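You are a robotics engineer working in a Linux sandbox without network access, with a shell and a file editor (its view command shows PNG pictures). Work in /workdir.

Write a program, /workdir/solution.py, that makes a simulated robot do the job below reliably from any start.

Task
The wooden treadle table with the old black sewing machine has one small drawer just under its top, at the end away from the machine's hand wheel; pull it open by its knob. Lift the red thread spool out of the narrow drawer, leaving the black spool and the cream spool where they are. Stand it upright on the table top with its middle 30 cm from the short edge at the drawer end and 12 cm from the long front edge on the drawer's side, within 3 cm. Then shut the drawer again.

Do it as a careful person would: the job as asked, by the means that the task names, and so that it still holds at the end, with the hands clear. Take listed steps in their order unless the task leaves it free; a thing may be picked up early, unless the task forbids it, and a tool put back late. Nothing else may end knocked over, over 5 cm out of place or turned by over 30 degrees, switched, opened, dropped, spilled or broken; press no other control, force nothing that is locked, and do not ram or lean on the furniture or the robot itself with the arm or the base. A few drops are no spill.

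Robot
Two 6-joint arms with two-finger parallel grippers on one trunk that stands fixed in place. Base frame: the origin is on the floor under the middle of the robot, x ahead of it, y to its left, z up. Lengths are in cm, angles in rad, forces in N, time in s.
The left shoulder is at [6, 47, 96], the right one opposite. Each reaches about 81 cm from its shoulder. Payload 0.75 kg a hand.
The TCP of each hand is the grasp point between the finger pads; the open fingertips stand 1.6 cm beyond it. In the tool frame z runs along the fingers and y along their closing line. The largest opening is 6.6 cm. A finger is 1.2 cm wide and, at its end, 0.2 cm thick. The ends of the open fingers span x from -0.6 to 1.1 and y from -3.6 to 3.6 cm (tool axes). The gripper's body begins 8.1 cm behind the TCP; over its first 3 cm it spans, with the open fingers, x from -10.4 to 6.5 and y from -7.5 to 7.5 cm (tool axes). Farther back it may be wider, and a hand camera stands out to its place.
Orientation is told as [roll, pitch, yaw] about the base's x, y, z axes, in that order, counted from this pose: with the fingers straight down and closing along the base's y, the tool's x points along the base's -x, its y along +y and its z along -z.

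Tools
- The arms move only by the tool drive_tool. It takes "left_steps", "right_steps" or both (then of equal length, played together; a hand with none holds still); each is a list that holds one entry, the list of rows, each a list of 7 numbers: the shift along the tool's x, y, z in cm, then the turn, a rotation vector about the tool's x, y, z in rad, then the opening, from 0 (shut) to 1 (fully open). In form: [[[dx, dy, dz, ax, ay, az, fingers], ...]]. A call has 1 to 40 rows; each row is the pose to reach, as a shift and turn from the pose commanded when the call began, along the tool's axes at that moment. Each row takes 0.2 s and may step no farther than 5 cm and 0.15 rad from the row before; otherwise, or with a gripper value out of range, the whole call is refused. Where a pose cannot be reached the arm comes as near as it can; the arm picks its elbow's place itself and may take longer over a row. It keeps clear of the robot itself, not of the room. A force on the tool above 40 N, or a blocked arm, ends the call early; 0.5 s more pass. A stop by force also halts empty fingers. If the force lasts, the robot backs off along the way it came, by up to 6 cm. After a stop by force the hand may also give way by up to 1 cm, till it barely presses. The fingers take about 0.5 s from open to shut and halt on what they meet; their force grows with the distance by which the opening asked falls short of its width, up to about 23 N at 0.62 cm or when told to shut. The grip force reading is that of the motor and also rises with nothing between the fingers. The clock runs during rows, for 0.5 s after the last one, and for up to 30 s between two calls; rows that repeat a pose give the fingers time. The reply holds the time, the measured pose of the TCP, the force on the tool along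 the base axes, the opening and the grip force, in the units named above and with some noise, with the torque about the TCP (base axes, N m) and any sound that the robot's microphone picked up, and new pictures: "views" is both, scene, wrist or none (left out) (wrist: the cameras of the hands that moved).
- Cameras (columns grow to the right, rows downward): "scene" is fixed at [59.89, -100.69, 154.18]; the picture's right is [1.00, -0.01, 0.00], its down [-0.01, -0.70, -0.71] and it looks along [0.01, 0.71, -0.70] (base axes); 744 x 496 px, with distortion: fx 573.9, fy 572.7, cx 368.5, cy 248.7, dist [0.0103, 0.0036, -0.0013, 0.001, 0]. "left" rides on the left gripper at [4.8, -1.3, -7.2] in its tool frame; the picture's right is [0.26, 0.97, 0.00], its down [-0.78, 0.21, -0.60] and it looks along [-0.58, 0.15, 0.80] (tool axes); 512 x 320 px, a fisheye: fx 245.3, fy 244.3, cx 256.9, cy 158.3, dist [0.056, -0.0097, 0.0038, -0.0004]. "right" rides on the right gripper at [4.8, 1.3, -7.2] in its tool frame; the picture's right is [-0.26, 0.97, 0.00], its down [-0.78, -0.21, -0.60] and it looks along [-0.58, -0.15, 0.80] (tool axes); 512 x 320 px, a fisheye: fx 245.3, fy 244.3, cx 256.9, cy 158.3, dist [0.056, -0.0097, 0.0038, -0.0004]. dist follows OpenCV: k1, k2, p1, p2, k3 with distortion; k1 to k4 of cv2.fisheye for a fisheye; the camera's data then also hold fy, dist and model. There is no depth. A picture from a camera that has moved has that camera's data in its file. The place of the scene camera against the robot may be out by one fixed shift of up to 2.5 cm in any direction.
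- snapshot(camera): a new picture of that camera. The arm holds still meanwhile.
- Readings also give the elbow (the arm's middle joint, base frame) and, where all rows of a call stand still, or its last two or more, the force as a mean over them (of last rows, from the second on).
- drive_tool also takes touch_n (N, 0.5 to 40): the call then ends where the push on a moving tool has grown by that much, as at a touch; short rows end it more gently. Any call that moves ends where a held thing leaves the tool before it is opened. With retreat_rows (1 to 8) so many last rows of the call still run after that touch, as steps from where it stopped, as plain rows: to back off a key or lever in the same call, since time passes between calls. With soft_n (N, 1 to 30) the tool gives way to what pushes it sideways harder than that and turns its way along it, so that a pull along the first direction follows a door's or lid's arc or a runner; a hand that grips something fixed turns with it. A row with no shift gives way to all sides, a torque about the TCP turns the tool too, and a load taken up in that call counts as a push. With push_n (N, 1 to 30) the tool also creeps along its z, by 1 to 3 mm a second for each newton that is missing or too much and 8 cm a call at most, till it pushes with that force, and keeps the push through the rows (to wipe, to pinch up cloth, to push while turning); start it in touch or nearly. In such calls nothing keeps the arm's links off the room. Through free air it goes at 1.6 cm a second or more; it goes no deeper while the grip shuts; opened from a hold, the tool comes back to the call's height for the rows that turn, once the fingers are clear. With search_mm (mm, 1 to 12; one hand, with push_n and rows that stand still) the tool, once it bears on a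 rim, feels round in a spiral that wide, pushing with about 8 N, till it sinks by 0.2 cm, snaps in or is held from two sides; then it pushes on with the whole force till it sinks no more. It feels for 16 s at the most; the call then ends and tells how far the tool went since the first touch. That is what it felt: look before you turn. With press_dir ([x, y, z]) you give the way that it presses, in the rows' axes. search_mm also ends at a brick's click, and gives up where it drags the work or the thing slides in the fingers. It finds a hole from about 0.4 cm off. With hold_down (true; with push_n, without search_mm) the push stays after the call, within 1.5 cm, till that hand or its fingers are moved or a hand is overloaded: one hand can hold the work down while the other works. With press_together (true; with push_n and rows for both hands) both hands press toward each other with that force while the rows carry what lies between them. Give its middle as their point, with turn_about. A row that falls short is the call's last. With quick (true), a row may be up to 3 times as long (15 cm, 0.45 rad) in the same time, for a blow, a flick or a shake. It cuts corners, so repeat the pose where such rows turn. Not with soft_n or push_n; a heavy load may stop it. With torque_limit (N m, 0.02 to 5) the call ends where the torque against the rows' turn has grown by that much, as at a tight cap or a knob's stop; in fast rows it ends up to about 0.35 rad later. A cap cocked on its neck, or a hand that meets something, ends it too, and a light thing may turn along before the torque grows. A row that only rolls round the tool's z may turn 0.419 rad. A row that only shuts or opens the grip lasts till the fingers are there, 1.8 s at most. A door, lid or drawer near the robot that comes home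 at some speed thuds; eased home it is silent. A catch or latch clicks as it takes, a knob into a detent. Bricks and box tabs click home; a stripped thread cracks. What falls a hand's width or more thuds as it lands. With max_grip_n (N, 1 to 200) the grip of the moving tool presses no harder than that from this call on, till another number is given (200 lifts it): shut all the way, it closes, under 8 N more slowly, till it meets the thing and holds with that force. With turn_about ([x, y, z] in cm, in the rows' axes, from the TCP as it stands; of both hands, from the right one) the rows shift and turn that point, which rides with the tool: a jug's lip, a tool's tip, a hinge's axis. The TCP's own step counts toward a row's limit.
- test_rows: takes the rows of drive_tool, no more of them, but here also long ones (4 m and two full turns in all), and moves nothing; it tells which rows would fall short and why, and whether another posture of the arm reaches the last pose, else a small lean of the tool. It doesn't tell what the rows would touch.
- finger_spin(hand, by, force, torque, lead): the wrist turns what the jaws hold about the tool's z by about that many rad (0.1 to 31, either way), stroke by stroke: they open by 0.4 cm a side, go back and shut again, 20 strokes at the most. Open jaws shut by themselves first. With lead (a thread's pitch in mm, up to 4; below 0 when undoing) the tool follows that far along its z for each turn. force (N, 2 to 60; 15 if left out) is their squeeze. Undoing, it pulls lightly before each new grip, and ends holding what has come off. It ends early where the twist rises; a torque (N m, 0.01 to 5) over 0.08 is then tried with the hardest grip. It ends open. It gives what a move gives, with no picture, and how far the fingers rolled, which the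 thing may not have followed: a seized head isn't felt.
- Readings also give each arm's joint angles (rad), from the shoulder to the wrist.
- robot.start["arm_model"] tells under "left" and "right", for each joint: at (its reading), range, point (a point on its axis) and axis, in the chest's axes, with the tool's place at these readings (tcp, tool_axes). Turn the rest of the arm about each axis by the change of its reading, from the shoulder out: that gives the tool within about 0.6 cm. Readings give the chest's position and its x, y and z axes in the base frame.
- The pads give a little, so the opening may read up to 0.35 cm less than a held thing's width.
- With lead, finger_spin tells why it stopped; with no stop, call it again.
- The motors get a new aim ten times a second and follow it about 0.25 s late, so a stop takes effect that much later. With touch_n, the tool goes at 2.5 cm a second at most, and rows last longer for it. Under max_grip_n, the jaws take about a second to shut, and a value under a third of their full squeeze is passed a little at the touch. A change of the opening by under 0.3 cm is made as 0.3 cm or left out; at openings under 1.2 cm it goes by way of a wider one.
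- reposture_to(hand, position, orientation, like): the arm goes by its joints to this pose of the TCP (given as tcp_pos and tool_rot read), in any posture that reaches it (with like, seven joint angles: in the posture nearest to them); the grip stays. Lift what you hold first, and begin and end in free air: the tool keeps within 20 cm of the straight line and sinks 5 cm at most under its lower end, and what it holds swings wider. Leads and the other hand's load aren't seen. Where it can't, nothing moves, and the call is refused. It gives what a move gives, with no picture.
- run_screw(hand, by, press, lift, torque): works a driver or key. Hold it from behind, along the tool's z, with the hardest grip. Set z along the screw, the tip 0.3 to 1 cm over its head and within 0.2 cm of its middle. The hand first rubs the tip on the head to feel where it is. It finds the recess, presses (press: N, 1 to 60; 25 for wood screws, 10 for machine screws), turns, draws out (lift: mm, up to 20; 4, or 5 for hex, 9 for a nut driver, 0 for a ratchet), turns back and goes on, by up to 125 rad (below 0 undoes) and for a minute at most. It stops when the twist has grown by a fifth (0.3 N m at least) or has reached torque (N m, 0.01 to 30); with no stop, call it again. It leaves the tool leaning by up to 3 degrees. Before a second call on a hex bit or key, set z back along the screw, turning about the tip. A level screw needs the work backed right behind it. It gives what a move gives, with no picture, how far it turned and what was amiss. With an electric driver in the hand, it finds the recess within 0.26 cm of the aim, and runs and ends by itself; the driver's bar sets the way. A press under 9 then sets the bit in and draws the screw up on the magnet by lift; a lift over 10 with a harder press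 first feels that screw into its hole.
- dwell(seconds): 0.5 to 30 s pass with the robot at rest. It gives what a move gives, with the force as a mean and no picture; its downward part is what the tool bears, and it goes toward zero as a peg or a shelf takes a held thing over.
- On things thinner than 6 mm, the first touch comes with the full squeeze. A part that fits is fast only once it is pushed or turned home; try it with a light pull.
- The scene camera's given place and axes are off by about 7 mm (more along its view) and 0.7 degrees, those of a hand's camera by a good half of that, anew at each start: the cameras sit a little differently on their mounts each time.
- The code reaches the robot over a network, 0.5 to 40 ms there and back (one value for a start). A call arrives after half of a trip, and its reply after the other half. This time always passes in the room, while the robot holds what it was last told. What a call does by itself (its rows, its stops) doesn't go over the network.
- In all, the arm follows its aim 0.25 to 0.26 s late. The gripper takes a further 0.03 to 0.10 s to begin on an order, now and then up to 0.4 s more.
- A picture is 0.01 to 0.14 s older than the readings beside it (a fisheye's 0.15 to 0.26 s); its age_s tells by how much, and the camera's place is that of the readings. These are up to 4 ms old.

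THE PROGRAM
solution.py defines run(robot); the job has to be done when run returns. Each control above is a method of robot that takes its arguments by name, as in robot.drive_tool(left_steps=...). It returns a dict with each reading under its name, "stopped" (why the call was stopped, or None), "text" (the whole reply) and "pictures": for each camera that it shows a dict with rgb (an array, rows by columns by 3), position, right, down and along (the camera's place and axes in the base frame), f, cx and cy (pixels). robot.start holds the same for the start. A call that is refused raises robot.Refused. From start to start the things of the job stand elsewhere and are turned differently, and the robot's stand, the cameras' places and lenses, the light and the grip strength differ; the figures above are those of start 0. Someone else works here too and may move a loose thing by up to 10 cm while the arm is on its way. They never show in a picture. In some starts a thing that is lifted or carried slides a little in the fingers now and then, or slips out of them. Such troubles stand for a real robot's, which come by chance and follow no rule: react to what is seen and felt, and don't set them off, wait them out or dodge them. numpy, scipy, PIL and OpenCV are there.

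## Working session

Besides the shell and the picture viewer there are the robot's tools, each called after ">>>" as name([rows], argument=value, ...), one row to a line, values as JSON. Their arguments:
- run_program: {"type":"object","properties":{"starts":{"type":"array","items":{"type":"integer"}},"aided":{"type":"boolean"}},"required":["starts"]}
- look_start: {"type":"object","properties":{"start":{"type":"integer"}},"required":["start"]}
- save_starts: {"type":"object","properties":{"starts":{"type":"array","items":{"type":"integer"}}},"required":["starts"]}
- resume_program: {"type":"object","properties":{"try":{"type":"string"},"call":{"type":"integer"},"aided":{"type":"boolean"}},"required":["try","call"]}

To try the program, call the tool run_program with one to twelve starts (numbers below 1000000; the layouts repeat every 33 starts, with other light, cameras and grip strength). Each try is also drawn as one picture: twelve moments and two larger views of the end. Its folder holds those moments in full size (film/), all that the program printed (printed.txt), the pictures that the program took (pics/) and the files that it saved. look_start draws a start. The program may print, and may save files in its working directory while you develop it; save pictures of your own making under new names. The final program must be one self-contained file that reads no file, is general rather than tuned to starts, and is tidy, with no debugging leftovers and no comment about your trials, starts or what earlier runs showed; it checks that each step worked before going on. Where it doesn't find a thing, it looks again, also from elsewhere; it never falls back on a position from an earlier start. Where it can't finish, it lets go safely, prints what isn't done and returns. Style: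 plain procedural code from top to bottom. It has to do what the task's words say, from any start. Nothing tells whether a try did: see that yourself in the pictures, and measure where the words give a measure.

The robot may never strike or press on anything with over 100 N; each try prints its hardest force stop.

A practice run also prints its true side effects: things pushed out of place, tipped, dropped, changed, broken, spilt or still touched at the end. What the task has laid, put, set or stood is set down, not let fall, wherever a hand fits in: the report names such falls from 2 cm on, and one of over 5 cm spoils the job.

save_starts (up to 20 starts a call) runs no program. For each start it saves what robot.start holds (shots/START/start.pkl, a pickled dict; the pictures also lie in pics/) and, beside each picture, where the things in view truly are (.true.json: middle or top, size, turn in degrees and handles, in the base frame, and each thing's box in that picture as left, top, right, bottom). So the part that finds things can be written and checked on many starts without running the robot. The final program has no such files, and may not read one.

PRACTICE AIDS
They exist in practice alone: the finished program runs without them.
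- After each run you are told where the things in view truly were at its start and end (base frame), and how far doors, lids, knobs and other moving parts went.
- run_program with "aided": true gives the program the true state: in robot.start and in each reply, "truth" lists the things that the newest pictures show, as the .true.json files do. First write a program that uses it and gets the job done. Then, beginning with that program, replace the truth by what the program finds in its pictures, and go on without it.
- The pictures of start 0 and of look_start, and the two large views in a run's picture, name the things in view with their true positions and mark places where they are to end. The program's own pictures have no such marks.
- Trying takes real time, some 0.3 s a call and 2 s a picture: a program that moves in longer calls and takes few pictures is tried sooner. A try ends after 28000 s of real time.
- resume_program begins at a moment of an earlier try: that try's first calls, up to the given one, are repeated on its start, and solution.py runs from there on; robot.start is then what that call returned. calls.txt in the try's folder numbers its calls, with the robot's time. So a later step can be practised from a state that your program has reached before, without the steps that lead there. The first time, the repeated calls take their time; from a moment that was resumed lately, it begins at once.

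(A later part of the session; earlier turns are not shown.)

```bash
cd /workdir && cat src/e_move.py
```

```text
# ---------------------------------------------------------------- knowing where the hands are

# What the looks estimate: the table's place and heading, the drawer's pull, and each arm's joint offsets.
PULL, OFFSETS = 4, {'left': slice(5, 11), 'right': slice(11, 17)}
FIRST_DOUBT = np.array([2.5, 2.5, 0.3, 0.012, 0.1] + [0.02, 0.018, 0.025, 0.04, 0.035, 0.035] * 2)


def new_arm(robot, name):
    arm = {'name': name, 'lag': USUAL_LAG.copy(), 'opening': FULL_OPENING, 'held': None, 'rest': np.zeros(6)}
    pic = robot.start['pictures'][name]
    take_readings(arm, robot.start)
    arm['mount'] = arm['given mount'] = chain(inverse(arm['read']), camera_pose(pic))
    arm['first view'] = new_view(pic)
    arm['brightest'] = arm['first view']['channels']
    cover_fingers(arm['first view'], arm['mount'], FULL_OPENING)
    anchor(robot, arm, robot.start)
    return arm


def table_pose(state):
    return state[:3], turn(state[3] * UP)


def modelled_pose(state, name, joints):
    table, (position, axes) = table_pose(state), forward(name, joints + state[OFFSETS[name]])
    return (position - table[0]) @ table[1], table[1].T @ axes


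def pose_at(world, arm, joints):
    """Where the tool truly is in the table's frame at these readings; 'rest' is what the model leaves over."""
    return nudge(modelled_pose(world['state'], arm['name'], joints), arm['rest'])


def tool_pose(world, arm):
    return pose_at(world, arm, arm['joints'])


def readings_for(world, arm, poses):
    """The joint readings at which the tool has these stacked poses."""
    table, (positions, axes) = table_pose(world['state']), nudge(poses, -arm['rest'])
    joints, spare = joints_for(arm['name'], (carry(table, positions), table[1] @ axes))
    joints[:, 2] += 0.05 * np.minimum(spare - 0.3, 0)
    return joints - world['state'][OFFSETS[arm['name']]]


def set_pull(world, pulled, doubt):
    world['pulled'] = world['state'][PULL] = float(np.clip(pulled, 0, DRAWER_TRAVEL))
    world['covariance'][PULL, :] = world['covariance'][:, PULL] = 0
    world['covariance'][PULL, PULL] = doubt**2


def look(robot, world, arm):
    """Fit a picture from the hand to the furniture, and learn from it where things are.

    Returns the view, with the camera's pose and whether the picture fitted.
    """
    name, state = arm['name'], world['state']
    view = new_view(robot.snapshot(camera=name)['pictures'][name])
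    if arm['width'] > FULL_OPENING - 0.03:
        # The fingers are dark, so their outline is clearest in the brightest of all such pictures.
        arm['brightest'] = np.maximum(arm['brightest'], view['channels'])
        arm['mount'] = fit_mount(dict(view, channels=arm['brightest']), arm['given mount'])
    cover_fingers(view, arm['mount'], arm['width'])

    def eye_at(guess):
        return chain(modelled_pose(guess, name, arm['joints']), arm['mount'])

    eye, covariance = eye_at(state), world['covariance']
    covariance[OFFSETS[name], OFFSETS[name]] += 0.002**2 * np.eye(6)
    slopes = np.array([np.r_[difference(eye_at(state + 1e-4 * e), eye) / 1e-4, e[PULL]] for e in np.eye(len(state))]).T
    expected = np.diag(np.square([0.2] * 3 + [0.008] * 3 + [1e-3]))
    expected += slopes @ covariance @ slopes.T
    sure = expected[0, 0] < 1
    x, share, spread = fit_view(world, view, eye, expected, 12 if sure else 50)
    note('look', name, 'x', x * [1, 1, 1, 57, 57, 57, 1], 'share', share, 'sd', np.sqrt(np.diag(spread))[:3], 'pulled', world['pulled'] + x[6], 'chi', x @ np.linalg.solve(expected, x))  # DEV
    keep(kind='look', hand=name, eye=nudge(eye, x), mount=arm['mount'], share=share, pulled=world['pulled'] + x[6], read=arm['read'], joints=arm['joints'], spread=spread, width=arm['width'], others=list(world['others']), spool=world['red'], state=state.copy(), covariance=covariance.copy(), prior=eye)  # DEV
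    view['fits'], view['eye'] = share > (0.33 if sure else 0.5), chain(tool_pose(world, arm), arm['mount'])
    if not view['fits']:
        return view
    gain = covariance @ slopes.T @ np.linalg.inv(expected)
    state += gain @ x
    covariance -= gain @ (expected - spread) @ gain.T
    world['pulled'] = state[PULL]
    view['eye'] = nudge(eye, x)
    arm['rest'] = difference(chain(view['eye'], inverse(arm['mount'])), modelled_pose(state, name, arm['joints']))
    return view


# ---------------------------------------------------------------- moving about the table

ATTITUDES = np.array([attitude(heading, pitch, roll) for heading in range(-90, 91, 15)
                      for pitch in range(-30, 61, 10) for roll in range(-45, 46, 15)])


def shifted(pose, shift):
    return pose[0] + shift, pose[1]


def raised(pose, height):
    return shifted(pose, max(height - pose[0][2], 0) * UP)


def placing(point, axes, target):
    """The tool pose with these axes that has this point of the tool at the target."""
    return np.asarray(target, float) - (axes @ np.asarray(point, float)[..., None])[..., 0], axes


def stack(poses):
    return np.array([pose[0] for pose in poses]), np.array([pose[1] for pose in poses])


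def way_through(start, stops, step=3.0):
    poses = []
    for stop in stops:
        poses += between(poses[-1] if poses else start, stop, step)
    return stack(poses)


def go(robot, world, arm, stops, step=3.0, learn=3.0):
    """Move the tool along straight lines through these poses."""
    return follow(robot, arm, readings_for(world, arm, way_through(tool_pose(world, arm), stops, step)), learn)


def settle(robot, world, arm, pose, within=0.15, tries=3, learn=3.0):
    for _ in range(tries):
        if np.linalg.norm(difference(pose, tool_pose(world, arm)) * [1, 1, 1, 8, 8, 8]) < within:
            break
        if go(robot, world, arm, [pose], 1.0, learn):
            break


def feel_toward(robot, world, arm, goal, step, give=0.42):
    """Go straight to the pose in steps, and stop where the hand falls behind. Returns whether it got there."""
    way = unit(goal[0] - tool_pose(world, arm)[0])
    for pose in between(tool_pose(world, arm), goal, step):
        stopped = go(robot, world, arm, [pose], 0.35, 0.3)
        miss = pose[0] - tool_pose(world, arm)[0]
        note('  feel', pose[0], -miss, arm['force'], (stopped or '')[:40])  # DEV
        if stopped or miss @ way > give or np.linalg.norm(miss) > 2 * give:
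            return False
    return True


def set_fingers(robot, arm, opening):
    arm['opening'] = opening
    send(robot, arm, [arm['command']] * 3)


def relax(robot, arm):
    """Stop pressing: command the pose that the tool has."""
    arm['lead'] = arm['lag'].mean(0)
    send(robot, arm, between(arm['command'], forward(arm['name'], arm['joints'] + arm['lead']), 1.0))


def arm_room(world, arm, joints):
    """For each row of readings, the room to the platform and the joints' slack."""
    true = joints + world['state'][OFFSETS[arm['name']]]
    return np.minimum(platform_gap(arm['name'], joints), platform_gap(arm['name'], true)), joint_slack(joints)


def arm_ease(world, arm, poses):
    """One when the arm has just enough room at each of these stacked poses, more when it has more."""
    platform, slack = arm_room(world, arm, readings_for(world, arm, poses))
    return np.minimum(platform / 1.5, slack / 1.2)


def open_room(world, arm, poses):
    """The room round the empty hand, which is to keep out of the drawer."""
    points = spread_out(poses, hand_points(arm['name'], FULL_OPENING))
    return np.minimum(room_gap(world, points, lid=True), spools_gap(points, [world['red']] if world['red'] else []))


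def joint_path(corners):
    counts = 2 + (abs(np.diff(corners, axis=0)) / [0.05, 0.05, 0.07, 0.11, 0.1, 0.12]).max(1).astype(int)
    return np.vstack([corners[0], *[np.linspace(a, b, n)[1:] for a, b, n in zip(corners, corners[1:], counts)]])


def plan_travel(world, arm, goal):
    """A path of the joints to the goal, by way of two places that are varied till it keeps clear of everything."""
    here, rng = tool_pose(world, arm), np.random.default_rng(0)
    ends = np.array([arm['joints'], readings_for(world, arm, stack([goal]))[0]])

    def rated(places):
        path = joint_path(np.insert(ends, 1, places, axis=0))
        poses = pose_at(world, arm, path)
        gone = np.r_[0, np.cumsum(np.linalg.norm(np.diff(poses[0], axis=0), axis=1))]
        lack = 0.0
        for wanted, room in zip((2.5, 3.0, 1.0), (open_room(world, arm, poses), *arm_room(world, arm, path))):
            growing = np.minimum(room[0] + 0.03 * wanted * gone, room[-1] + 0.03 * wanted * (gone[-1] - gone))
            lack += np.square(np.maximum(np.minimum(growing - 0.15, wanted) - room, 0)).sum()
        return lack + 0.001 * len(path), lack, places, path

    guesses = [[shifted(raised(pose, height), -back * pose[1][:, 2]) for pose in (here, goal)]
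               for height in (-20, 1, 5, 10, 18) for back in (0, 4)]
    best = min((rated(readings_for(world, arm, stack(guess))) for guess in guesses), key=lambda way: way[0])
    for _ in range(500 if best[1] > 0.03 else 0):
        change = rng.normal(size=(2, 6)) * [0.1, 0.1, 0.12, 0.3, 0.2, 0.3] * rng.uniform(0, 1, (2, 1))**2 * 2
        best = min(best, rated(best[2] + change), key=lambda way: way[0])
    note('path', arm['name'], goal[0], 'lack', best[1], 'rows', len(best[3]))  # DEV
    return best[3]


def travel(robot, world, arm, goal):
    for _ in range(3):
        stopped = follow(robot, arm, plan_travel(world, arm, goal))
        if stopped: note('TRAVEL STOPPED', stopped)  # DEV
        if not stopped:
            return
    raise Unfinished('the arm was stopped on its way: ' + stopped)


def park(robot, arm):
    name, (position, axes) = arm['name'], arm['read']
    above = np.r_[position[:2], max(position[2], TABLE_HEIGHT + 16)], axes
    rise = joints_for(name, way_through(arm['read'], [above]))[0]
    parked = joints_for(name, (np.array([32, 40 if name == 'left' else -40, 106.0]), DOWNWARD))[0]
    count = 2 + int(abs(parked - rise[-1]).max() / 0.09)
    follow(robot, arm, np.vstack([rise, np.linspace(rise[-1], parked, count)]))


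def look_from(robot, world, arm, eye, sights):
    """Bring the hand's camera to the place eye, turned so that it sees most of these points, and look."""
    poses, view = (eye - ATTITUDES @ arm['mount'][0], ATTITUDES), arm['first view']
    uv = pixels(view, arm['mount'], (np.asarray(sights) - poses[0][:, None]) @ ATTITUDES)
    seen = (clear_in(view, uv) * (2 + in_picture(view, uv, 35)) / 3).mean(1)
    ease = np.minimum(open_room(world, arm, poses) / 1.5, arm_ease(world, arm, poses))
    swing = abs(readings_for(world, arm, poses) - arm['joints']).max(1)
    best = np.argmax(seen + 2 * np.minimum(ease - 1, 0) + 0.1 * np.minimum(ease, 2) - 0.05 * swing)
    note('vantage', np.array(eye, float), 'seen', seen[best], 'ease', ease[best], 'swing', swing[best], 'z', ATTITUDES[best][:, 2])  # DEV
    if ease[best] < 0.3:
        return None
    arm['opening'] = FULL_OPENING
    travel(robot, world, arm, (poses[0][best], ATTITUDES[best]))
    view = look(robot, world, arm)
    return view if view['fits'] else None


def take_bearings(robot, world, arm):
    """Look at the table's corner from well above, from two sides."""
    sights = [(0, 3, 0), (0, -12, 0), (0, -28, 0), (15, 0, 0), (30, 0, 0), (-6, -11, -7), KNOB - [world['pulled'], 0, 0]]
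    fits = 0
    for eye in ((-15, -15, 23), (-13, -8, 18), (-18, -22, 26), (-18, -4, 26)):
        fits += look_from(robot, world, arm, eye, sights) is not None
        if fits == 2:
            return
    if not fits:
        raise Unfinished("the table was not found in the hand's pictures")


def use_arm(robot, world, name):
    """Make this the working arm, with the other one out of its way."""
    arms = world['arms']
    if world['working'] != name:
        park(robot, arms['left' if name == 'right' else 'right'])
        world['working'] = name
        take_bearings(robot, world, arms[name])
    return arms[name]


def locate_table(robot, world):
    pic = robot.start['pictures']['scene']
    for attempt in range(2):
        rough = find_table(pic)
        if rough:
            eye = chain(inverse(rough), camera_pose(pic))
            doubt = np.array([3, 3, 1.5, 0.012, 0.012, 0.025, 0.01])
            x, share, _ = fit_view(world, new_view(pic), eye, np.diag(doubt**2), 30)
            if share > 0.55 or (attempt and share > 0.3):
                origin, axes = chain(camera_pose(pic), inverse(nudge(eye, x)))
                world['state'][:4] = *origin[:2], TABLE_HEIGHT, turn_of(axes)[2]
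                return
        for arm in world['arms'].values():
            park(robot, arm)
        pic = robot.snapshot(camera='scene')['pictures']['scene']
    raise Unfinished('the table was not found')


def approach(robot, world, arm, stand):
    """Go to this pose and look, till the hand is about where it is meant to be."""
    travel(robot, world, arm, stand)
    for _ in range(3):
        view = look(robot, world, arm)
        if not view['fits'] or np.linalg.norm(stand[0] - tool_pose(world, arm)[0]) < 0.9:
            break
        settle(robot, world, arm, stand, tries=1)
    return view


# ---------------------------------------------------------------- the drawer

KNOB_GRIP = np.array([0.3, 0.0, 0.5])


def knob_pose(axes, pulled):
    return placing(KNOB_GRIP, axes, KNOB - [pulled, 0, 0])


def knob_stand(axes, pulled):
    """Where the hand comes to the knob from. Near the robot there is no room in front of the drawer."""
    back = axes[:, 2] * [np.interp(pulled, (14, 20), (1, 0.2)), 1, 1]
    return shifted(knob_pose(axes, pulled), -5.5 * unit(back))


def plan_slide(world, target, names):
    """The hand and attitude that take the knob farthest toward the target, and how far."""
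    stations, best = np.linspace(world['pulled'], target, 10), (-np.inf,)
    for name in names:
        points = hand_points(name, 4.6)
        for pitch in range(15, 51, 5):
            for roll in range(-72, 73, 9):
                axes = attitude(0, pitch, roll)
                poses = stack([place(axes, pulled) for place in (knob_pose, knob_stand) for pulled in stations])
                hand = spread_out(poses, points)
                ease = np.minimum(box_gap(hand, TOP).min(1) / 1.2, arm_ease(world, world['arms'][name], poses))
                ease = np.minimum(ease, box_gap(hand[0], PANEL - [stations[0], 0, 0]).min() / 0.5)
                ease = np.minimum(np.minimum.accumulate(ease[:10]), np.minimum(ease[10:], ease[10]))
                merit = np.arange(10) / 9 + 3 * np.minimum(ease - 1, 0) + 0.15 * np.minimum(ease, 2)
                merit += 0.2 * (name == world['working']) - 0.001 * abs(roll) + 0.3 * (stations == target)
                far = 2 + np.argmax(merit[2:])
                if merit[far] > best[0]:
                    best = merit[far], name, axes, stations[far], (pitch, roll, round(float(ease[far]), 2))
    note('slide plan', best[1], best[3], best[4])  # DEV
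    return best[1:4]


def draw_knob(robot, world, arm, far, to_stop):
    """Slide the drawer by its held knob; the last bit goes in small steps, till it is there or meets its stop."""
    held, start = tool_pose(world, arm), world['pulled']
    way, length = np.sign(far - start), abs(far - start)
    aim, done, resting = 0.0, [-1.0, 0.0], False
    while done[-1] < length + (0.3 if to_stop else -0.3) and not resting:
        near = length - done[-1] < 1.8
        aim += 0.8 if aim == 0 else 0.3 if near else length - done[-1] - 1.2
        stopped = go(robot, world, arm, [shifted(held, [-way * aim, 0, 0])], 0.3 if near or aim < 1 else 0.8, 0)
        done.append(way * (held[0] - tool_pose(world, arm)[0])[0])
        note('  slid', aim, done[-1], arm['width'], arm['force'], (stopped or '')[:60])  # DEV
        halted = done[-1] - done[-3] < 0.25 or (done[-1] - done[-2] < 0.15 and done[-1] > length - 0.4)
        resting = stopped or (halted and (done[-1] > 0.7 or aim > 1.8)) or arm['width'] < KNOB_RADIUS
    if arm['width'] < KNOB_RADIUS:
        set_pull(world, start + way * done[-1] / 2, 1 + done[-1] / 3)
    elif to_stop and resting and done[-1] > length - 1.2:
        set_pull(world, far, 0.1)
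    else:
        set_pull(world, start + way * done[-1], 0.4)
    relax(robot, arm)


def slide_drawer(robot, world, target):
    """One go at the knob toward the target."""
    name = plan_slide(world, target, HANDS)[0]
    arm = use_arm(robot, world, name)
    _, axes, far = plan_slide(world, target, [name])
    arm['opening'] = FULL_OPENING
    if not approach(robot, world, arm, knob_stand(axes, world['pulled']))['fits']:
        take_bearings(robot, world, arm)
        return
    arm['opening'] = 4.6
    grip = knob_pose(axes, world['pulled'])
    go(robot, world, arm, [shifted(grip, 0.25 * (knob_stand(axes, world['pulled'])[0] - grip[0]))], 1.0)
    settle(robot, world, arm, grip, 0.25)
    note('at knob', difference(tool_pose(world, arm), grip))  # DEV
    set_fingers(robot, arm, 0.0)
    note('knob', arm['width'], difference(tool_pose(world, arm), grip))  # DEV
    if abs(arm['width'] - 2 * KNOB_RADIUS) < 0.7:
        draw_knob(robot, world, arm, far, far == target)
    set_fingers(robot, arm, 4.6)
    go(robot, world, arm, [knob_stand(axes, world['pulled'])], 1.5)
    set_fingers(robot, arm, FULL_OPENING)
    look(robot, world, arm)
```

```bash
cd /workdir && cat src/f_spool.py
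```

```text
# ---------------------------------------------------------------- looking for the red spool

def gather_views(robot, world, arm, vantages):
    return [view for view in (look_from(robot, world, arm, *vantage) for vantage in vantages) if view]


def survey_drawer(robot, world, arm, aside):
    """Look into the drawer from several sides and note the spools in it. Returns the red one, or None."""
    def stretch(first, last):
        return [(u, DRAWER_V + v, w) for u in np.linspace(first, last, 5) for v in (-3, 0, 3) for w in (-8.5, -4.3)]

    front, top_edge = DRAWER_FRONT + 1 - world['pulled'], [(0, -5, 0), (0, -18, 0)]
    views = gather_views(robot, world, arm, [((-9, DRAWER_V - 3 * aside, 13), stretch(front, -3) + top_edge),
                                             ((-18, DRAWER_V + 3 * aside, 12), stretch(front + 2, 1) + top_edge),
                                             ((-13 - aside, DRAWER_V + 2, 3.5), stretch(-7, 7)),
                                             ((-12 + aside, DRAWER_V - 2.5, 3.0), stretch(-5, 7))])
    if not views:
        return None
    found = sorted(find_standing(world, views), key=lambda fit: fit[2])
    world['others'] = [fit[0] for fit in sorted(found, key=lambda fit: -fit[1]) if not is_red(fit)][:2]
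    fits = found[-1:] + [find_red_on(world, views, drawer_grid(world, DRAWER_FLOOR, 0.5), world['others'])]
    red = max(fits, key=lambda fit: likelihood(fit) * is_red(fit))
    note('red in drawer', *[np.r_[s[0], s[1], a, b] for s, a, b in fits])  # DEV
    return red[0] if is_red(red) else None


def survey_top(robot, world, arm, aside):
    """Look over the table's top from two sides. Returns the red spool, or None."""
    sights = [(0, 0, 0), (0, -15, 0), (0, -30, 0), (12, 0, 0), (6, -18, 2), (12, -12, 2), (12, -24, 2), (*GOAL, 2), (14, -36, 2)]
    views = gather_views(robot, world, arm, [((-7, -18 - 4 * aside, 17), sights), ((-7 + 3 * aside, -9, 19), sights)])
    if not views:
        return None
    red = find_red_on(world, views, level_grid((1.5, -50), (22, -1.5), 0.0, 0.5), [])
    note('red on top', np.r_[red[0][0], red[0][1], red[1:]])  # DEV
    return red[0] if is_red(red) else None


def find_red(robot, world):
    """Find the red spool, first where it was last, then elsewhere and from other sides."""
    surveys = [survey_top, survey_drawer] if on_top(world['red']) else [survey_drawer, survey_top]
    for aside in (1, -1):
        for survey in surveys:
            red = survey(robot, world, world['arms'][world['working']], aside)
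            if red:
                world['red'] = right_way_up(red, world['red'])
                return
    raise Unfinished('the red spool was not found')


def right_way_up(spool, before):
    """The spool with its axis toward the end that belongs on top; one that fell has that end farther off."""
    if upright(spool[1]) or before is None:
        return spool
    toward_top = spool[0] - before[0] if upright(before[1]) else before[1]
    return spool[0], spool[1] * np.copysign(1, spool[1] @ toward_top)


def on_top(spool):
    return spool is not None and spool[0][2] > 0


def unchanged(world, view):
    """Whether the view has the spools where they were. It refines the red one's place."""
    red, others = world['red'], world['others']
    points = spool_points(red, levels=(-1.5, 0, 1.5, 2.5))
    showing = clear_in(view, pixels(view, view['eye'], points)) & ~hidden(world, view['eye'][0], points, others)
    if showing.mean() > 0.5:
        red, score, _ = refine_spool(world, [view], red, others, 0.7)
        note('red again', np.r_[red[0], red[0][:2] - world['red'][0][:2], score, showing.mean()])  # DEV
        if score < 9:
            return False
        red = world['red'][0] + ramp(score, 10, 25) * (red[0] - world['red'][0]), red[1]
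    world['red'] = red
    stranger = best_spool(world, [view], drawer_grid(world, STANDING_LEVEL, 0.3), UP, [red, *others], 3.5)
    if stranger[1] > 7: note('red stranger', stranger[0][0], stranger[1])  # DEV
    return on_top(red) or stranger[1] < 16


# ---------------------------------------------------------------- taking and carrying the spool

CARRY_HEIGHT = 3.6
HEADINGS = np.arange(-174.0, 175, 12)
SPOTS = np.array([[u, v] for u in (5.0, 8.0, GOAL[0]) for v in np.linspace(-10, GOAL[1], 6)])


def search(merit, bounds, rounds=24):
    """The best row of figures within these bounds, found by breeding random ones, and its merit."""
    rng, (low, high) = np.random.default_rng(0), np.array(bounds, float).T
    rows = rng.uniform(low, high, (300, len(low)))
    merits = merit(rows)
    for i in range(rounds):
        best = np.argsort(-merits)[:max(12, 30 - i)]
        a, b, c, d = rng.choice(best, (4, 60))
        parents = np.where((merits[a] > merits[b])[:, None], rows[a], rows[b])
        change = rng.uniform(0.3, 1, (60, 1)) * (rows[c] - rows[d]) + rng.normal(size=parents.shape) * (high - low) * 0.07 * 0.9**i
        fresh = np.clip(parents + change, low, high)
        rows, merits = np.vstack([rows[best], fresh]), np.r_[merits[best], merit(fresh)]
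    return rows[np.argmax(merits)], merits.max()


def ease_at(world, arm, pitch):
    """How easily the arm holds a spool at each of the spots and headings, with its fingers leaning by pitch."""
    points = np.repeat(np.c_[SPOTS, np.full(len(SPOTS), CARRY_HEIGHT + 1)], len(HEADINGS), axis=0)
    poses = placing(FINGERTIP, attitude(np.tile(HEADINGS, len(SPOTS)), pitch), points)
    return arm_ease(world, arm, poses).reshape(len(SPOTS), -1)


def ease_onward(world):
    """How easily the arm that best reaches the goal, which is the last spot, takes a spool from each of the spots."""
    return max((ease_at(world, arm, 45).max(1) for arm in world['arms'].values()), key=lambda ease: ease[-1])


def ease_to_stand_up(world, axes):
    """How easily an arm stands up a spool that lies at each of the spots along each of these axes."""
    eases = np.max([ease_at(world, arm, 45) for arm in world['arms'].values()], axis=0)
    return [np.interp(heading_of(-axes), HEADINGS, ease, period=360) for ease in eases]


def backed_off(poses, way):
    return poses[0] + way * unit(UP - poses[1][..., 2]), poses[1]


def pinch_poses(spool, rows):
    """Poses that pinch the spool, and the shifts by which the hand gets clear of the top's edge from there."""
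    heading, pitch, roll, along, _, inset, aside, back, rise = rows.T
    grip = np.c_[0.3 - 0.08 * inset, aside, 1.6 - inset]
    poses = placing(grip, attitude(heading, pitch, roll), spool[0] + along[:, None] * spool[1])
    return poses, rise[:, None] * UP - back[:, None] * level_way(heading)


def pinch_room(world, arm, spool, rows):
    """The least room that the hand and the spool have on the way in and out, and the arm's ease."""
    poses, out = pinch_poses(spool, rows)
    hand = spread_out(poses, hand_points(arm['name'], rows[:, 4]))
    slim, whole = spool_points(spool, SPOOL_RADIUS - 1.0, (-1.5, 0, 2.0)), spool_points(spool)
    stand = backed_off(shifted(poses, out), 4.5)
    gaps = [spools_gap(hand + shift[:, None], [spool]) for shift in (0 * out, 0.5 * out, out, stand[0] - poses[0])]
    for shift in (0 * out, 0.5 * (stand[0] - poses[0] + out), stand[0] - poses[0]):
        gaps += [room_gap(world, hand + shift[:, None]), 0.8 * spools_gap(hand + shift[:, None], world['others'])]
    for share, lift in ((0.3, 0), (0.65, 0), (1, 0), (1, 1.2), (1, 2.8), (1, 5)):
        shift = (share * out + lift * UP)[:, None]
        gaps += [room_gap(world, hand + shift), 0.8 * spools_gap(hand + shift, world['others']),
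                 room_gap(world, slim + shift), 1.5 * spools_gap(whole + shift, world['others'])]
    lifted = lifted_out(spool, poses, out)
    return np.min(gaps, axis=0), np.min([arm_ease(world, arm, each) for each in (poses, stand, lifted)], axis=0)


def lifted_out(spool, poses, out):
    return poses[0] + out * [1, 1, 0] + (CARRY_HEIGHT - spool[0][2]) * UP, poses[1]


def by_its_ends(axis):
    """Whether the fingers close on the ends of a spool that has this axis in the tool's frame."""
    return abs(axis[..., 1]) > 0.7


def seen_from(pose, spool):
    """The spool's middle and axis in the frame of a tool whose fingers have closed on it."""
    axis = spool[1] @ pose[1]
    return (spool[0] - pose[0]) @ pose[1] * [1, 0, 1], unit(axis * ([0, 1, 0] if by_its_ends(axis) else [1, 0, 1]))


def resting_pitches(axis):
    """The fingers' lean at which a held spool with this axis stands, and that at which it lies."""
    standing = np.where(by_its_ends(axis), 90, np.degrees(np.arctan2(-axis[..., 0], -axis[..., 2])))
    return standing, standing % 180 - 90


def pinch_choices(spool):
    """Ranges of heading, pitch, roll, place along the spool and opening, one set for each way to take it."""
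    by_side = [(-1.2, 1.6), (3.7, 5.6)]
    if upright(spool[1]):
        return [[headings, leans, (0, 0), *by_side]
                for headings in ((-150, -30), (-45, 45), (30, 150)) for leans in ((-45, 0), (0, 60))]
    ways = heading_of(spool[1]) + np.array([[-10, 10], [170, 190]])
    return ([[headings, leans, (-25, 25), *by_side] for headings in ways for leans in ((-50, -28), (-28, 40), (40, 50))]
            + [[headings + 90, (-45, 50), (0, 0), (0, 0), (6.0, FULL_OPENING)] for headings in ways])


def plan_pinch(world, arm):
    """The best pinch of the red spool for this arm: its merit, its room and its row of figures.

    A lying spool that can't be stood up from a pinch is taken so that it can be laid down more handily.
    """
    spool, pitches = world['red'], np.arange(-45, 61, 7.5)
    reach = np.array([ease_at(world, arm, pitch).max(1) for pitch in pitches])
    to_goal, to_spot = reach[:, -1], np.minimum(reach, ease_onward(world)).max(1)

    def merit(rows):
        _, _, roll, along, _, inset, _, back, _ = rows.T
        poses, (room, ease) = pinch_poses(spool, rows)[0], pinch_room(world, arm, spool, rows)
        stands = ((spread_out(poses, BODY[arm['name']]) - spool[0]) @ spool[1]).min(1) > 1 - SPOOL_HEIGHT / 2
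        lean = np.where(stands, *resting_pitches(spool[1] @ poses[1]))
        ease = np.minimum(ease, np.interp(lean, pitches, to_spot) - 0.3)
        firm = 0.15 * np.minimum(inset, 1.0) - 0.09 * np.maximum(abs(along), 0.3) - 0.01 * back
        firm += 0.1 * ramp(lean, -5, 25) - 0.002 * abs(roll)
        direct = (0.2 + on_top(spool)) * ramp(np.interp(lean, pitches, to_goal), 0.3, 1.5)
        direct = np.where(stands, direct, -float(on_top(spool) or upright(spool[1])))
        return np.interp(room, (-5, 0, 0.4, 1), (-10, 0, 0.4, 0.7)) + np.minimum(ease - 1, 0) + firm + direct

    rest, best = [(0.4, 1.8), (-0.3, 0.3), (0, 7), (1, 6)], (-np.inf, -1.0, None)
    for row, value in sorted((search(merit, choice + rest) for choice in pinch_choices(spool)), key=lambda plan: -plan[1]):
        if value < max(best[0], -1.5):
            break
        (positions, axes), out = pinch_poses(spool, row[None])
        pose, (room, ease) = (positions[0], axes[0]), pinch_room(world, arm, spool, row[None])
        onward = plan_stand(world, arm, lifted_out(spool, pose, out[0]), seen_from(pose, spool))[2]
        note('pinch plan', arm['name'], value, room[0], ease[0], onward, row)  # DEV
        value += min(onward - 0.7, 0)
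        if value > best[0]:
            best = value, min(room[0], ease[0], onward), row
    return best


def holding(arm):
    """Whether the fingers are shut on something as wide as the spool."""
    return arm['held'] and abs(arm['width'] + 0.3 - (SPOOL_HEIGHT if by_its_ends(arm['held'][1]) else 2 * SPOOL_RADIUS)) < 0.7


def pinch(robot, world, arm, row):
    """Take the red spool and lift it. Returns whether the hand has it."""
    def way_in(gone):
        """The pose this far from the grip: first clear of the top's edge, then backed off."""
        (positions, axes), out = pinch_poses(world['red'], row[None])
        return backed_off((positions[0] + min(gone, corner) * unit(out[0]), axes[0]), max(gone - corner, 0))

    opening, corner, tips = row[4], np.hypot(*row[-2:]), hand_points(arm['name'], 2.5)
    near = next(gone for gone in np.arange(0.6, 12, 0.3) if spools_gap(carry(way_in(gone), tips), [world['red']]) > 0.8)
    arm['opening'] = FULL_OPENING
    if not unchanged(world, approach(robot, world, arm, way_in(corner + 4.5))):
        return False
    set_fingers(robot, arm, opening)
    go(robot, world, arm, [way_in(max(near, corner)), way_in(near)], 1.0)
    settle(robot, world, arm, way_in(near))
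    if unchanged(world, look(robot, world, arm)):
        if all(feel_toward(robot, world, arm, way_in(gone), 0.6) for gone in ([corner, 0] if near > corner + 0.3 else [0])):
            settle(robot, world, arm, way_in(0), tries=2, learn=0.3)
            dev_truth(robot, world, arm, 'at grip')  # DEV
            set_fingers(robot, arm, 0.0)
            arm['held'] = seen_from(tool_pose(world, arm), world['red'])
    note('pinched', arm['width'])  # DEV
    if holding(arm):
        go(robot, world, arm, [way_in(corner)], 0.8)
    if not holding(arm):
        arm['held'] = None
        set_fingers(robot, arm, opening)
        go(robot, world, arm, [way_in(corner), way_in(corner + 4.5)], 0.8)
        return False
    go(robot, world, arm, [raised(way_in(corner), way_in(0)[0][2] + CARRY_HEIGHT - world['red'][0][2])], 0.8)
    return True


def spool_in_hand(robot, world, arm):
    """Look how the spool sits in the fingers: it may have slid or swung about their closing line."""
    view = new_view(robot.snapshot(camera=arm['name'])['pictures'][arm['name']])
    cover_fingers(view, arm['mount'], arm['width'])
    pose, held = tool_pose(world, arm), arm['held']
    view['eye'] = chain(pose, arm['mount'])
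    near_end = SPOOL_HEIGHT / 2 * np.sign((arm['mount'][0] - held[0]) @ held[1])

    def placed(rows):
        axes = turn(rows[:, 3:] * [0, 1, 0]) @ held[1]
        return held[0] + rows[:, :3] + near_end * (held[1] - axes), axes

    def merit(rows):
        middles, axes = placed(rows)
        signs = [spool_signs(world, view, carry(pose, middles), axes @ pose[1].T, [], reach) for reach in (3, 8)]
        return np.sum(signs, axis=(0, 1)) / 2 - 2 * np.linalg.norm(rows[:, :3], axis=1) - 15 * abs(rows[:, 3])

    row, score = max((search(merit, np.outer([-size, -0.3, -size, -0.4 * size], [1, -1])) for size in (0.5, 2.0)),
                     key=lambda fit: fit[1])
    note('in hand', held[0], held[1], row, score, merit(np.zeros((1, 4))))  # DEV
    keep(kind='held', hand=arm['name'], mount=arm['mount'], width=arm['width'], pose=pose, held=held, new=tuple(part[0] for part in placed(row[None])))  # DEV
    return tuple(part[0] for part in placed(row[None])) if score > 10 else held


def carrying_poses(pose, held, spot, axes, count):
    """Poses that take the held spool low over the drawer and the top to the spot, where the tool has these axes."""
    middle = carry(pose, held[0])
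    corners = np.array([middle, [max(middle[0], 3), middle[1], CARRY_HEIGHT], [*spot, CARRY_HEIGHT]])
    gone = np.r_[0, np.cumsum(np.linalg.norm(np.diff(corners, axis=0), axis=1) + 1e-3)]
    shares = np.linspace(0, 1, count + 1)[1:]
    points = np.stack([np.interp(shares * gone[-1], gone, part) for part in corners.T], -1)
    turns = shares[:, None] * turn_of(axes @ pose[1].T)[..., None, :]
    return placing(held[0], turn(turns.reshape(-1, 3)) @ pose[1], np.broadcast_to(points, turns.shape).reshape(-1, 3))


def plan_stand(world, arm, pose, held):
    """The spot and the tool's axes for setting the held spool down, and the ease of the way there.

    If it can't be stood at the goal, it is stood, or else laid, where it can be taken again.
    """
    best, points = (-np.inf, GOAL, pose[1], -1.0), hand_points(arm['name'], 4.5)[::3]
    for pitch, stands in zip(resting_pitches(held[1]), (True, False)):
        if abs(pitch) > 70:
            continue
        choices = attitude(HEADINGS, pitch)
        swing = np.linalg.norm(turn_of(choices @ pose[1].T), axis=1)
        for spot, onward in zip(SPOTS, ease_onward(world) if stands else ease_to_stand_up(world, choices @ held[1])):
            poses = carrying_poses(pose, held, spot, choices, 8)
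            ease = np.minimum(arm_ease(world, arm, poses), room_gap(world, spread_out(poses, points)) / 1.5)
            resting = placing(held[0], choices, [*spot, half_height(choices[0] @ held[1])])
            ease = np.minimum(ease.reshape(len(choices), 8).min(1), room_gap(world, spread_out(resting, points)) / 0.7)
            miss = np.linalg.norm(spot - GOAL)
            merit = 3 * np.minimum(ease - 0.6, 0) + 0.2 * np.minimum(ease, 2) - 0.1 * swing + np.minimum(onward - 1.5, 0)
            merit += (miss == 0 if stands else -2) - 0.02 * miss
            if merit.max() > best[0]:
                best = merit.max(), spot, choices[np.argmax(merit)], ease[np.argmax(merit)]
    return best[1:]


def stand_spool(robot, world, arm):
    """Carry the held spool over the top, set it down there and let go."""
    for _ in range(4):
        if not holding(arm):
            break
        held = arm['held'] = spool_in_hand(robot, world, arm)
        pose = tool_pose(world, arm)
        spot, axes, ease = plan_stand(world, arm, pose, held)
        note('stand plan', spot, axes[:, 2], 'ease', ease, 'axis', axes @ held[1])  # DEV
        way = np.linalg.norm(carry(pose, held[0]) - [*spot, CARRY_HEIGHT])
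        if ease < 0 or (way < 1.0 and np.linalg.norm(axes[2] - pose[1][2]) < 0.14):
            break
        count = 2 + int(way / 1.2 + np.linalg.norm(turn_of(axes @ pose[1].T)) / 0.1)
        stopped = follow(robot, arm, readings_for(world, arm, carrying_poses(pose, held, spot, axes, count)))
        middle, axis = carry(tool_pose(world, arm), held[0]), axes @ held[1]
        if middle[0] > 0:
            world['red'] = middle * [1, 1, 0] + half_height(axis) * UP, axis
        note('carried', middle, arm['width'], stopped)  # DEV
        dev_truth(robot, world, arm, 'carried')  # DEV
    set_down(robot, world, arm)


def set_down(robot, world, arm):
    """Lower the held spool, if it is still there, till it rests on what is under it; then let go and back off."""
    pose, width = tool_pose(world, arm), arm['width']
    if holding(arm):
        middle, axis = chain(pose, arm['held'])
        support = 0.0 if middle[0] > 0 else DRAWER_FLOOR
        feel_toward(robot, world, arm, shifted(pose, (support + half_height(axis) - 0.4 - middle[2]) * UP), 0.35, 0.32)
        dev_truth(robot, world, arm, 'set')  # DEV
    arm['held'] = None
    for wider in (0.8, 2.2):
        set_fingers(robot, arm, min(width + wider, FULL_OPENING))
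    go(robot, world, arm, [backed_off(tool_pose(world, arm), 5.3)], 1.0)
```

>>> run_program(starts=[2,3,5,7,9,10,11,13], aided=true)

```text
start 2: the program ran to its end; ended at 344 s after 176 calls; force stops 0; side effects: none; picture: runs/035_start2/film.png
truly, at the start (base frame, cm): treadle table drawer middle [67.2, 4.7, 68.4], slid to 0.0 (shut 0.0, open 22.5); treadle table top top [62.9, -22.6, 76.0], turned -115.0 degrees
truly, at the end (base frame, cm): treadle table drawer middle [67.2, 4.7, 68.4], slid to 0.0 (shut 0.0, open 22.5); thread spool middle [57.3, -11.0, 78.5], turned -22.0 degrees; treadle table top top [62.9, -22.6, 76.0], turned -115.0 degrees; old sewing machine hand wheel middle [64.0, -47.6, 89.2], turned to -0.0 degrees (shut 0.0, open 360.0)
truly, parts that move: treadle table drawer slides from 0 (shut) to 225 (open) mm: 0 at the start, 0 to 225 on the way, 0 at the end; old sewing machine hand wheel turns from 0 (shut) to 360 (open) degrees: -0 at the start, -0 to -0 on the way, -0 at the end
Done: the red spool stands at its place and the drawer is shut.

start 3: the program ran to its end; ended at 248 s after 125 calls; force stops 0; side effects: none; picture: runs/035_start3/film.png
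truly, at the start (base frame, cm): treadle table drawer middle [59.1, 5.8, 68.4], slid to 0.0 (shut 0.0, open 22.5); treadle table top top [75.5, -16.5, 76.0], turned -70.0 degrees
truly, at the end (base frame, cm): treadle table drawer middle [59.1, 5.8, 68.4], slid to -0.0 (shut 0.0, open 22.5); thread spool middle [62.9, -12.4, 78.5], turned 107.0 degrees; treadle table top top [75.5, -16.5, 76.0], turned -70.0 degrees
truly, parts that move: treadle table drawer slides from 0 (shut) to 225 (open) mm: 0 at the start, 0 to 219.9 on the way, -0 at the end; old sewing machine hand wheel turns from 0 (shut) to 360 (open) degrees: -0 at the start, -0 to -0 on the way, -0 at the end
Done: the red spool stands at its place and the drawer is shut.

start 5: the program ran to its end; ended at 354 s after 197 calls; force stops 1, the hardest at 40 N; side effects: none; picture: runs/035_start5/film.png
truly, at the start (base frame, cm): treadle table drawer middle [59.1, 5.9, 68.4], slid to 0.0 (shut 0.0, open 22.5); treadle table top top [75.5, -16.5, 76.0], turned -70.0 degrees
truly, at the end (base frame, cm): treadle table drawer middle [59.1, 5.9, 68.4], slid to 0.0 (shut 0.0, open 22.5); thread spool middle [63.5, -13.0, 78.5], turned 28.0 degrees; treadle table top top [75.5, -16.5, 76.0], turned -70.0 degrees
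truly, parts that move: treadle table drawer slides from 0 (shut) to 225 (open) mm: 0 at the start, 0 to 225 on the way, 0 at the end; old sewing machine hand wheel turns from 0 (shut) to 360 (open) degrees: -0 at the start, -0 to -0 on the way, -0 at the end
Done: the red spool stands at its place and the drawer is shut.

start 7: the program ran to its end; ended at 321 s after 167 calls; force stops 0; side effects: none; picture: runs/035_start7/film.png
truly, at the start (base frame, cm): treadle table drawer middle [59.1, 10.8, 68.4], slid to 0.0 (shut 0.0, open 22.5); treadle table top top [75.5, -11.5, 76.0], turned -70.0 degrees
truly, at the end (base frame, cm): treadle table drawer middle [59.1, 10.8, 68.4], slid to 0.0 (shut 0.0, open 22.5); thread spool middle [63.5, -7.6, 78.5], turned -89.0 degrees; treadle table top top [75.5, -11.5, 76.0], turned -70.0 degrees
truly, parts that move: treadle table drawer slides from 0 (shut) to 225 (open) mm: 0 at the start, 0 to 225 on the way, 0 at the end; old sewing machine hand wheel turns from 0 (shut) to 360 (open) degrees: -0 at the start, -0 to -0 on the way, -0 at the end
Done: the red spool stands at its place and the drawer is shut.

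start 9: the program ran to its end; ended at 317 s after 157 calls; force stops 0; side effects: none; picture: runs/035_start9/film.png
truly, at the start (base frame, cm): treadle table drawer middle [60.1, -2.3, 68.4], slid to 0.0 (shut 0.0, open 22.5); treadle table top top [55.9, -29.7, 76.0], turned -115.0 degrees
truly, at the end (base frame, cm): treadle table drawer middle [60.1, -2.3, 68.4], slid to -0.0 (shut 0.0, open 22.5); thread spool middle [50.3, -18.4, 78.5], turned -149.0 degrees; treadle table top top [55.9, -29.7, 76.0], turned -115.0 degrees; old sewing machine hand wheel middle [56.9, -54.6, 89.2], turned to -0.0 degrees (shut 0.0, open 360.0)
truly, parts that move: treadle table drawer slides from 0 (shut) to 225 (open) mm: 0 at the start, 0 to 222.1 on the way, -0 at the end; old sewing machine hand wheel turns from 0 (shut) to 360 (open) degrees: -0 at the start, -0 to -0 on the way, -0 at the end
Done: the red spool stands at its place and the drawer is shut.

start 10: the program ran to its end; ended at 262 s after 140 calls; force stops 0; side effects: none; picture: runs/035_start10/film.png
truly, at the start (base frame, cm): treadle table drawer middle [59.1, 5.9, 68.4], slid to 0.0 (shut 0.0, open 22.5); treadle table top top [75.5, -16.5, 76.0], turned -70.0 degrees
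truly, at the end (base frame, cm): treadle table drawer middle [59.1, 5.9, 68.4], slid to -0.0 (shut 0.0, open 22.5); thread spool middle [63.6, -13.0, 78.5], turned -87.0 degrees; treadle table top top [75.5, -16.5, 76.0], turned -70.0 degrees
truly, parts that move: treadle table drawer slides from 0 (shut) to 225 (open) mm: 0 at the start, 0 to 225 on the way, -0 at the end; old sewing machine hand wheel turns from 0 (shut) to 360 (open) degrees: -0 at the start, -0 to -0 on the way, -0 at the end
Done: the red spool stands at its place and the drawer is shut.

start 11: the program ran to its end; ended at 437 s after 218 calls; force stops 0; side effects: none; picture: runs/035_start11/film.png
truly, at the start (base frame, cm): treadle table drawer middle [60.1, -9.4, 68.4], slid to 0.0 (shut 0.0, open 22.5); treadle table top top [55.9, -36.8, 76.0], turned -115.0 degrees; old sewing machine hand wheel middle [56.9, -61.7, 89.2], turned to -0.0 degrees (shut 0.0, open 360.0)
truly, at the end (base frame, cm): treadle table drawer middle [60.1, -9.4, 68.4], slid to -0.0 (shut 0.0, open 22.5); thread spool middle [50.6, -25.5, 78.5], turned -128.0 degrees; treadle table top top [55.9, -36.8, 76.0], turned -115.0 degrees; old sewing machine hand wheel middle [56.9, -61.7, 89.2], turned to -0.0 degrees (shut 0.0, open 360.0)
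truly, parts that move: treadle table drawer slides from 0 (shut) to 225 (open) mm: 0 at the start, 0 to 225 on the way, -0 at the end; old sewing machine hand wheel turns from 0 (shut) to 360 (open) degrees: -0 at the start, -0 to -0 on the way, -0 at the end
Done: the red spool stands at its place and the drawer is shut.

start 13: the program ran to its end; ended at 457 s after 251 calls; force stops 4, the hardest at 40 N; side effects: none; picture: runs/035_start13/film.png
truly, at the start (base frame, cm): treadle table drawer middle [59.1, 5.8, 68.4], slid to 0.0 (shut 0.0, open 22.5); treadle table top top [75.5, -16.5, 76.0], turned -70.0 degrees
truly, at the end (base frame, cm): treadle table drawer middle [59.1, 5.8, 68.4], slid to 0.0 (shut 0.0, open 22.5); thread spool middle [62.7, -12.3, 78.5], turned -138.0 degrees; treadle table top top [75.5, -16.5, 76.0], turned -70.0 degrees
truly, parts that move: treadle table drawer slides from 0 (shut) to 225 (open) mm: 0 at the start, 0 to 222.2 on the way, 0 at the end; old sewing machine hand wheel turns from 0 (shut) to 360 (open) degrees: -0 at the start, -0 to -0 on the way, -0 at the end
Done: the red spool stands at its place and the drawer is shut.
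```

```bash
cd /workdir && cat nt.sh ln.sh; cat > goal.py <<'E'
import sys,numpy as np
def dist(top,yaw,sp):
    a=np.radians(yaw+90); R=np.array([[np.cos(a),-np.sin(a)],[np.sin(a),np.cos(a)]])
    o=np.array(top)+R@[-21.75,37.96]; return (np.array(sp)-o)@R
if __name__=='__main__':
  for n,top,yaw,sp in [(2,(62.9,-22.6),-115,(57.3,-11.0)),(3,(75.5,-16.5),-70,(62.9,-12.4)),(5,(75.5,-16.5),-70,(63.5,-13.0)),(7,(75.5,-11.5),-70,(63.5,-7.6)),(9,(55.9,-29.7),-115,(50.3,-18.4)),(10,(75.5,-16.5),-70,(63.6,-13.0)),(11,(55.9,-36.8),-115,(50.6,-25.5)),(13,(75.5,-16.5),-70,(62.7,-12.3))]:
    p=dist(top,yaw,sp); print(n,p.round(2),np.linalg.norm(p-[12,-30]).round(2))
E
python3 goal.py; for s in 5 13; do echo == $s; grep -n -i -E "force on|stopped|STOP|coax choice|pinched|SHORT|red in drawer|stand plan" runs/035_start$s/notes.txt | cut -c1-220 | head -40; done
```

```text
#!/bin/bash
# usage: nt.sh run [pattern]
grep -E "${2:-standing|red |pinch|stand plan|in hand|carried|TRUE|STOP|SHORT|Trace|Error|slide plan|coax}" runs/$1/notes.txt | cut -c1-${3:-190}
#!/bin/bash
d=$(ls -d runs/* | tail -1); grep -vE "${1:-zzz}" $d/notes.txt | sed -E 's/\] \[-?[0-9.]+, -?[0-9.]+, -6.8, 0.0, -?[0-9.]+\] tip/] tip/' | cut -c1-${2:-130}
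2 [ 11.77 -29.81] 0.29
3 [ 11.31 -29.8 ] 0.72
5 [ 11.67 -30.57] 0.66
7 [ 11.81 -30.19] 0.27
9 [ 11.9  -30.09] 0.13
10 [ 11.76 -30.6 ] 0.65
11 [ 12.17 -29.96] 0.18
13 [ 11.16 -29.64] 0.92
== 5
62:[70] red in drawer [-8.01, -14.27, -6.8, 0.0, 0.0, 1.0, 87.96, 30.0] [-8.02, -14.28, -6.8, 0.0, 0.0, 1.0, 88.07, 29.72]
90:[95] pinched 2.98
92:[98] stand plan [5.0, -10.0] [0.12, -0.26, -0.96] ease 1.32 axis [0.0, -0.0, 1.0]
96:[101] stand plan [8.0, -10.0] [0.12, -0.26, -0.96] ease 2.16 axis [-0.0, 0.0, 1.0]
100:[104] stand plan [8.0, -10.0] [0.12, -0.26, -0.96] ease 2.13 axis [-0.0, 0.0, 1.0]
140:[140] pinched 2.88
142:[143] stand plan [12.0, -30.0] [0.6, 0.54, -0.59] ease 1.17 axis [0.0, 0.0, 1.0]
146:[146] stand plan [12.0, -30.0] [0.6, 0.54, -0.59] ease 1.38 axis [0.0, 0.0, 1.0]
184:[186]   slid 10.84 10.34 2.05 [-2.2, -2.4, 1.9] stopped in row 4 (right hand): the force on the tool passed 
== 13
47:[49] red in drawer [-6.68, -14.27, -6.8, 0.0, 0.0, 1.0, 73.59, 20.63] [-6.65, -14.28, -6.8, 0.0, 0.0, 1.0, 77.63, 21.54]
62:[63] pinched 2.98
64:[66] stand plan [8.0, -26.0] [0.25, 0.03, -0.97] ease 1.05 axis [0.0, 0.0, 1.0]
65:[67] carried [3.55, -15.69, 3.59] 2.98 stopped in row 18 (right hand): the force on the tool passed its limit at 40 N (the readings are from after the stop); the commanded pose is now the measured one
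68:[69] stand plan [5.0, -30.0] [0.16, 0.14, -0.98] ease 1.45 axis [0.0, 0.0, 1.0]
69:[70] carried [3.84, -16.12, 4.76] 2.98 stopped in row 3 (right hand): the force on the tool passed its limit at 40 N (the readings are from after the stop); the commanded pose is now the measured one
72:[72] stand plan [5.0, -30.0] [0.16, 0.14, -0.98] ease 1.4 axis [-0.0, -0.0, 1.0]
73:[73] carried [4.09, -17.0, 4.41] 2.98 stopped in row 4 (right hand): the force on the tool passed its limit at 40 N (the readings are from after the stop); the commanded pose is now the measured one
76:[75] stand plan [5.0, -30.0] [0.15, 0.13, -0.98] ease 1.57 axis [0.0, -0.0, 1.0]
103:[105] pinched 3.04
105:[108] stand plan [5.0, -18.0] [0.09, 0.42, -0.9] ease 1.14 axis [0.21, 0.98, -0.0]
109:[111] stand plan [5.0, -18.0] [0.09, 0.44, -0.9] ease 1.15 axis [0.21, 0.98, -0.0]
144:[147] pinched 3.0
146:[150] stand plan [5.0, -22.0] [0.48, -0.67, -0.57] ease 0.9 axis [0.0, -0.0, 1.0]
150:[153] stand plan [8.0, -22.0] [0.48, -0.66, -0.57] ease 0.87 axis [-0.0, 0.0, 1.0]
154:[156] stand plan [8.0, -22.0] [0.48, -0.66, -0.57] ease 0.85 axis [-0.0, 0.0, 1.0]
193:[193] pinched 2.89
195:[196] stand plan [12.0, -30.0] [0.66, -0.38, -0.65] ease 1.56 axis [0.0, -0.0, 1.0]
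199:[199] stand plan [12.0, -30.0] [0.66, -0.38, -0.65] ease 1.63 axis [0.0, 0.0, 1.0]
237:[240]   slid 10.31 10.04 2.15 [-3.7, -4.9, 3.6] stopped in row 2 (right hand): the force on the tool passed 
```

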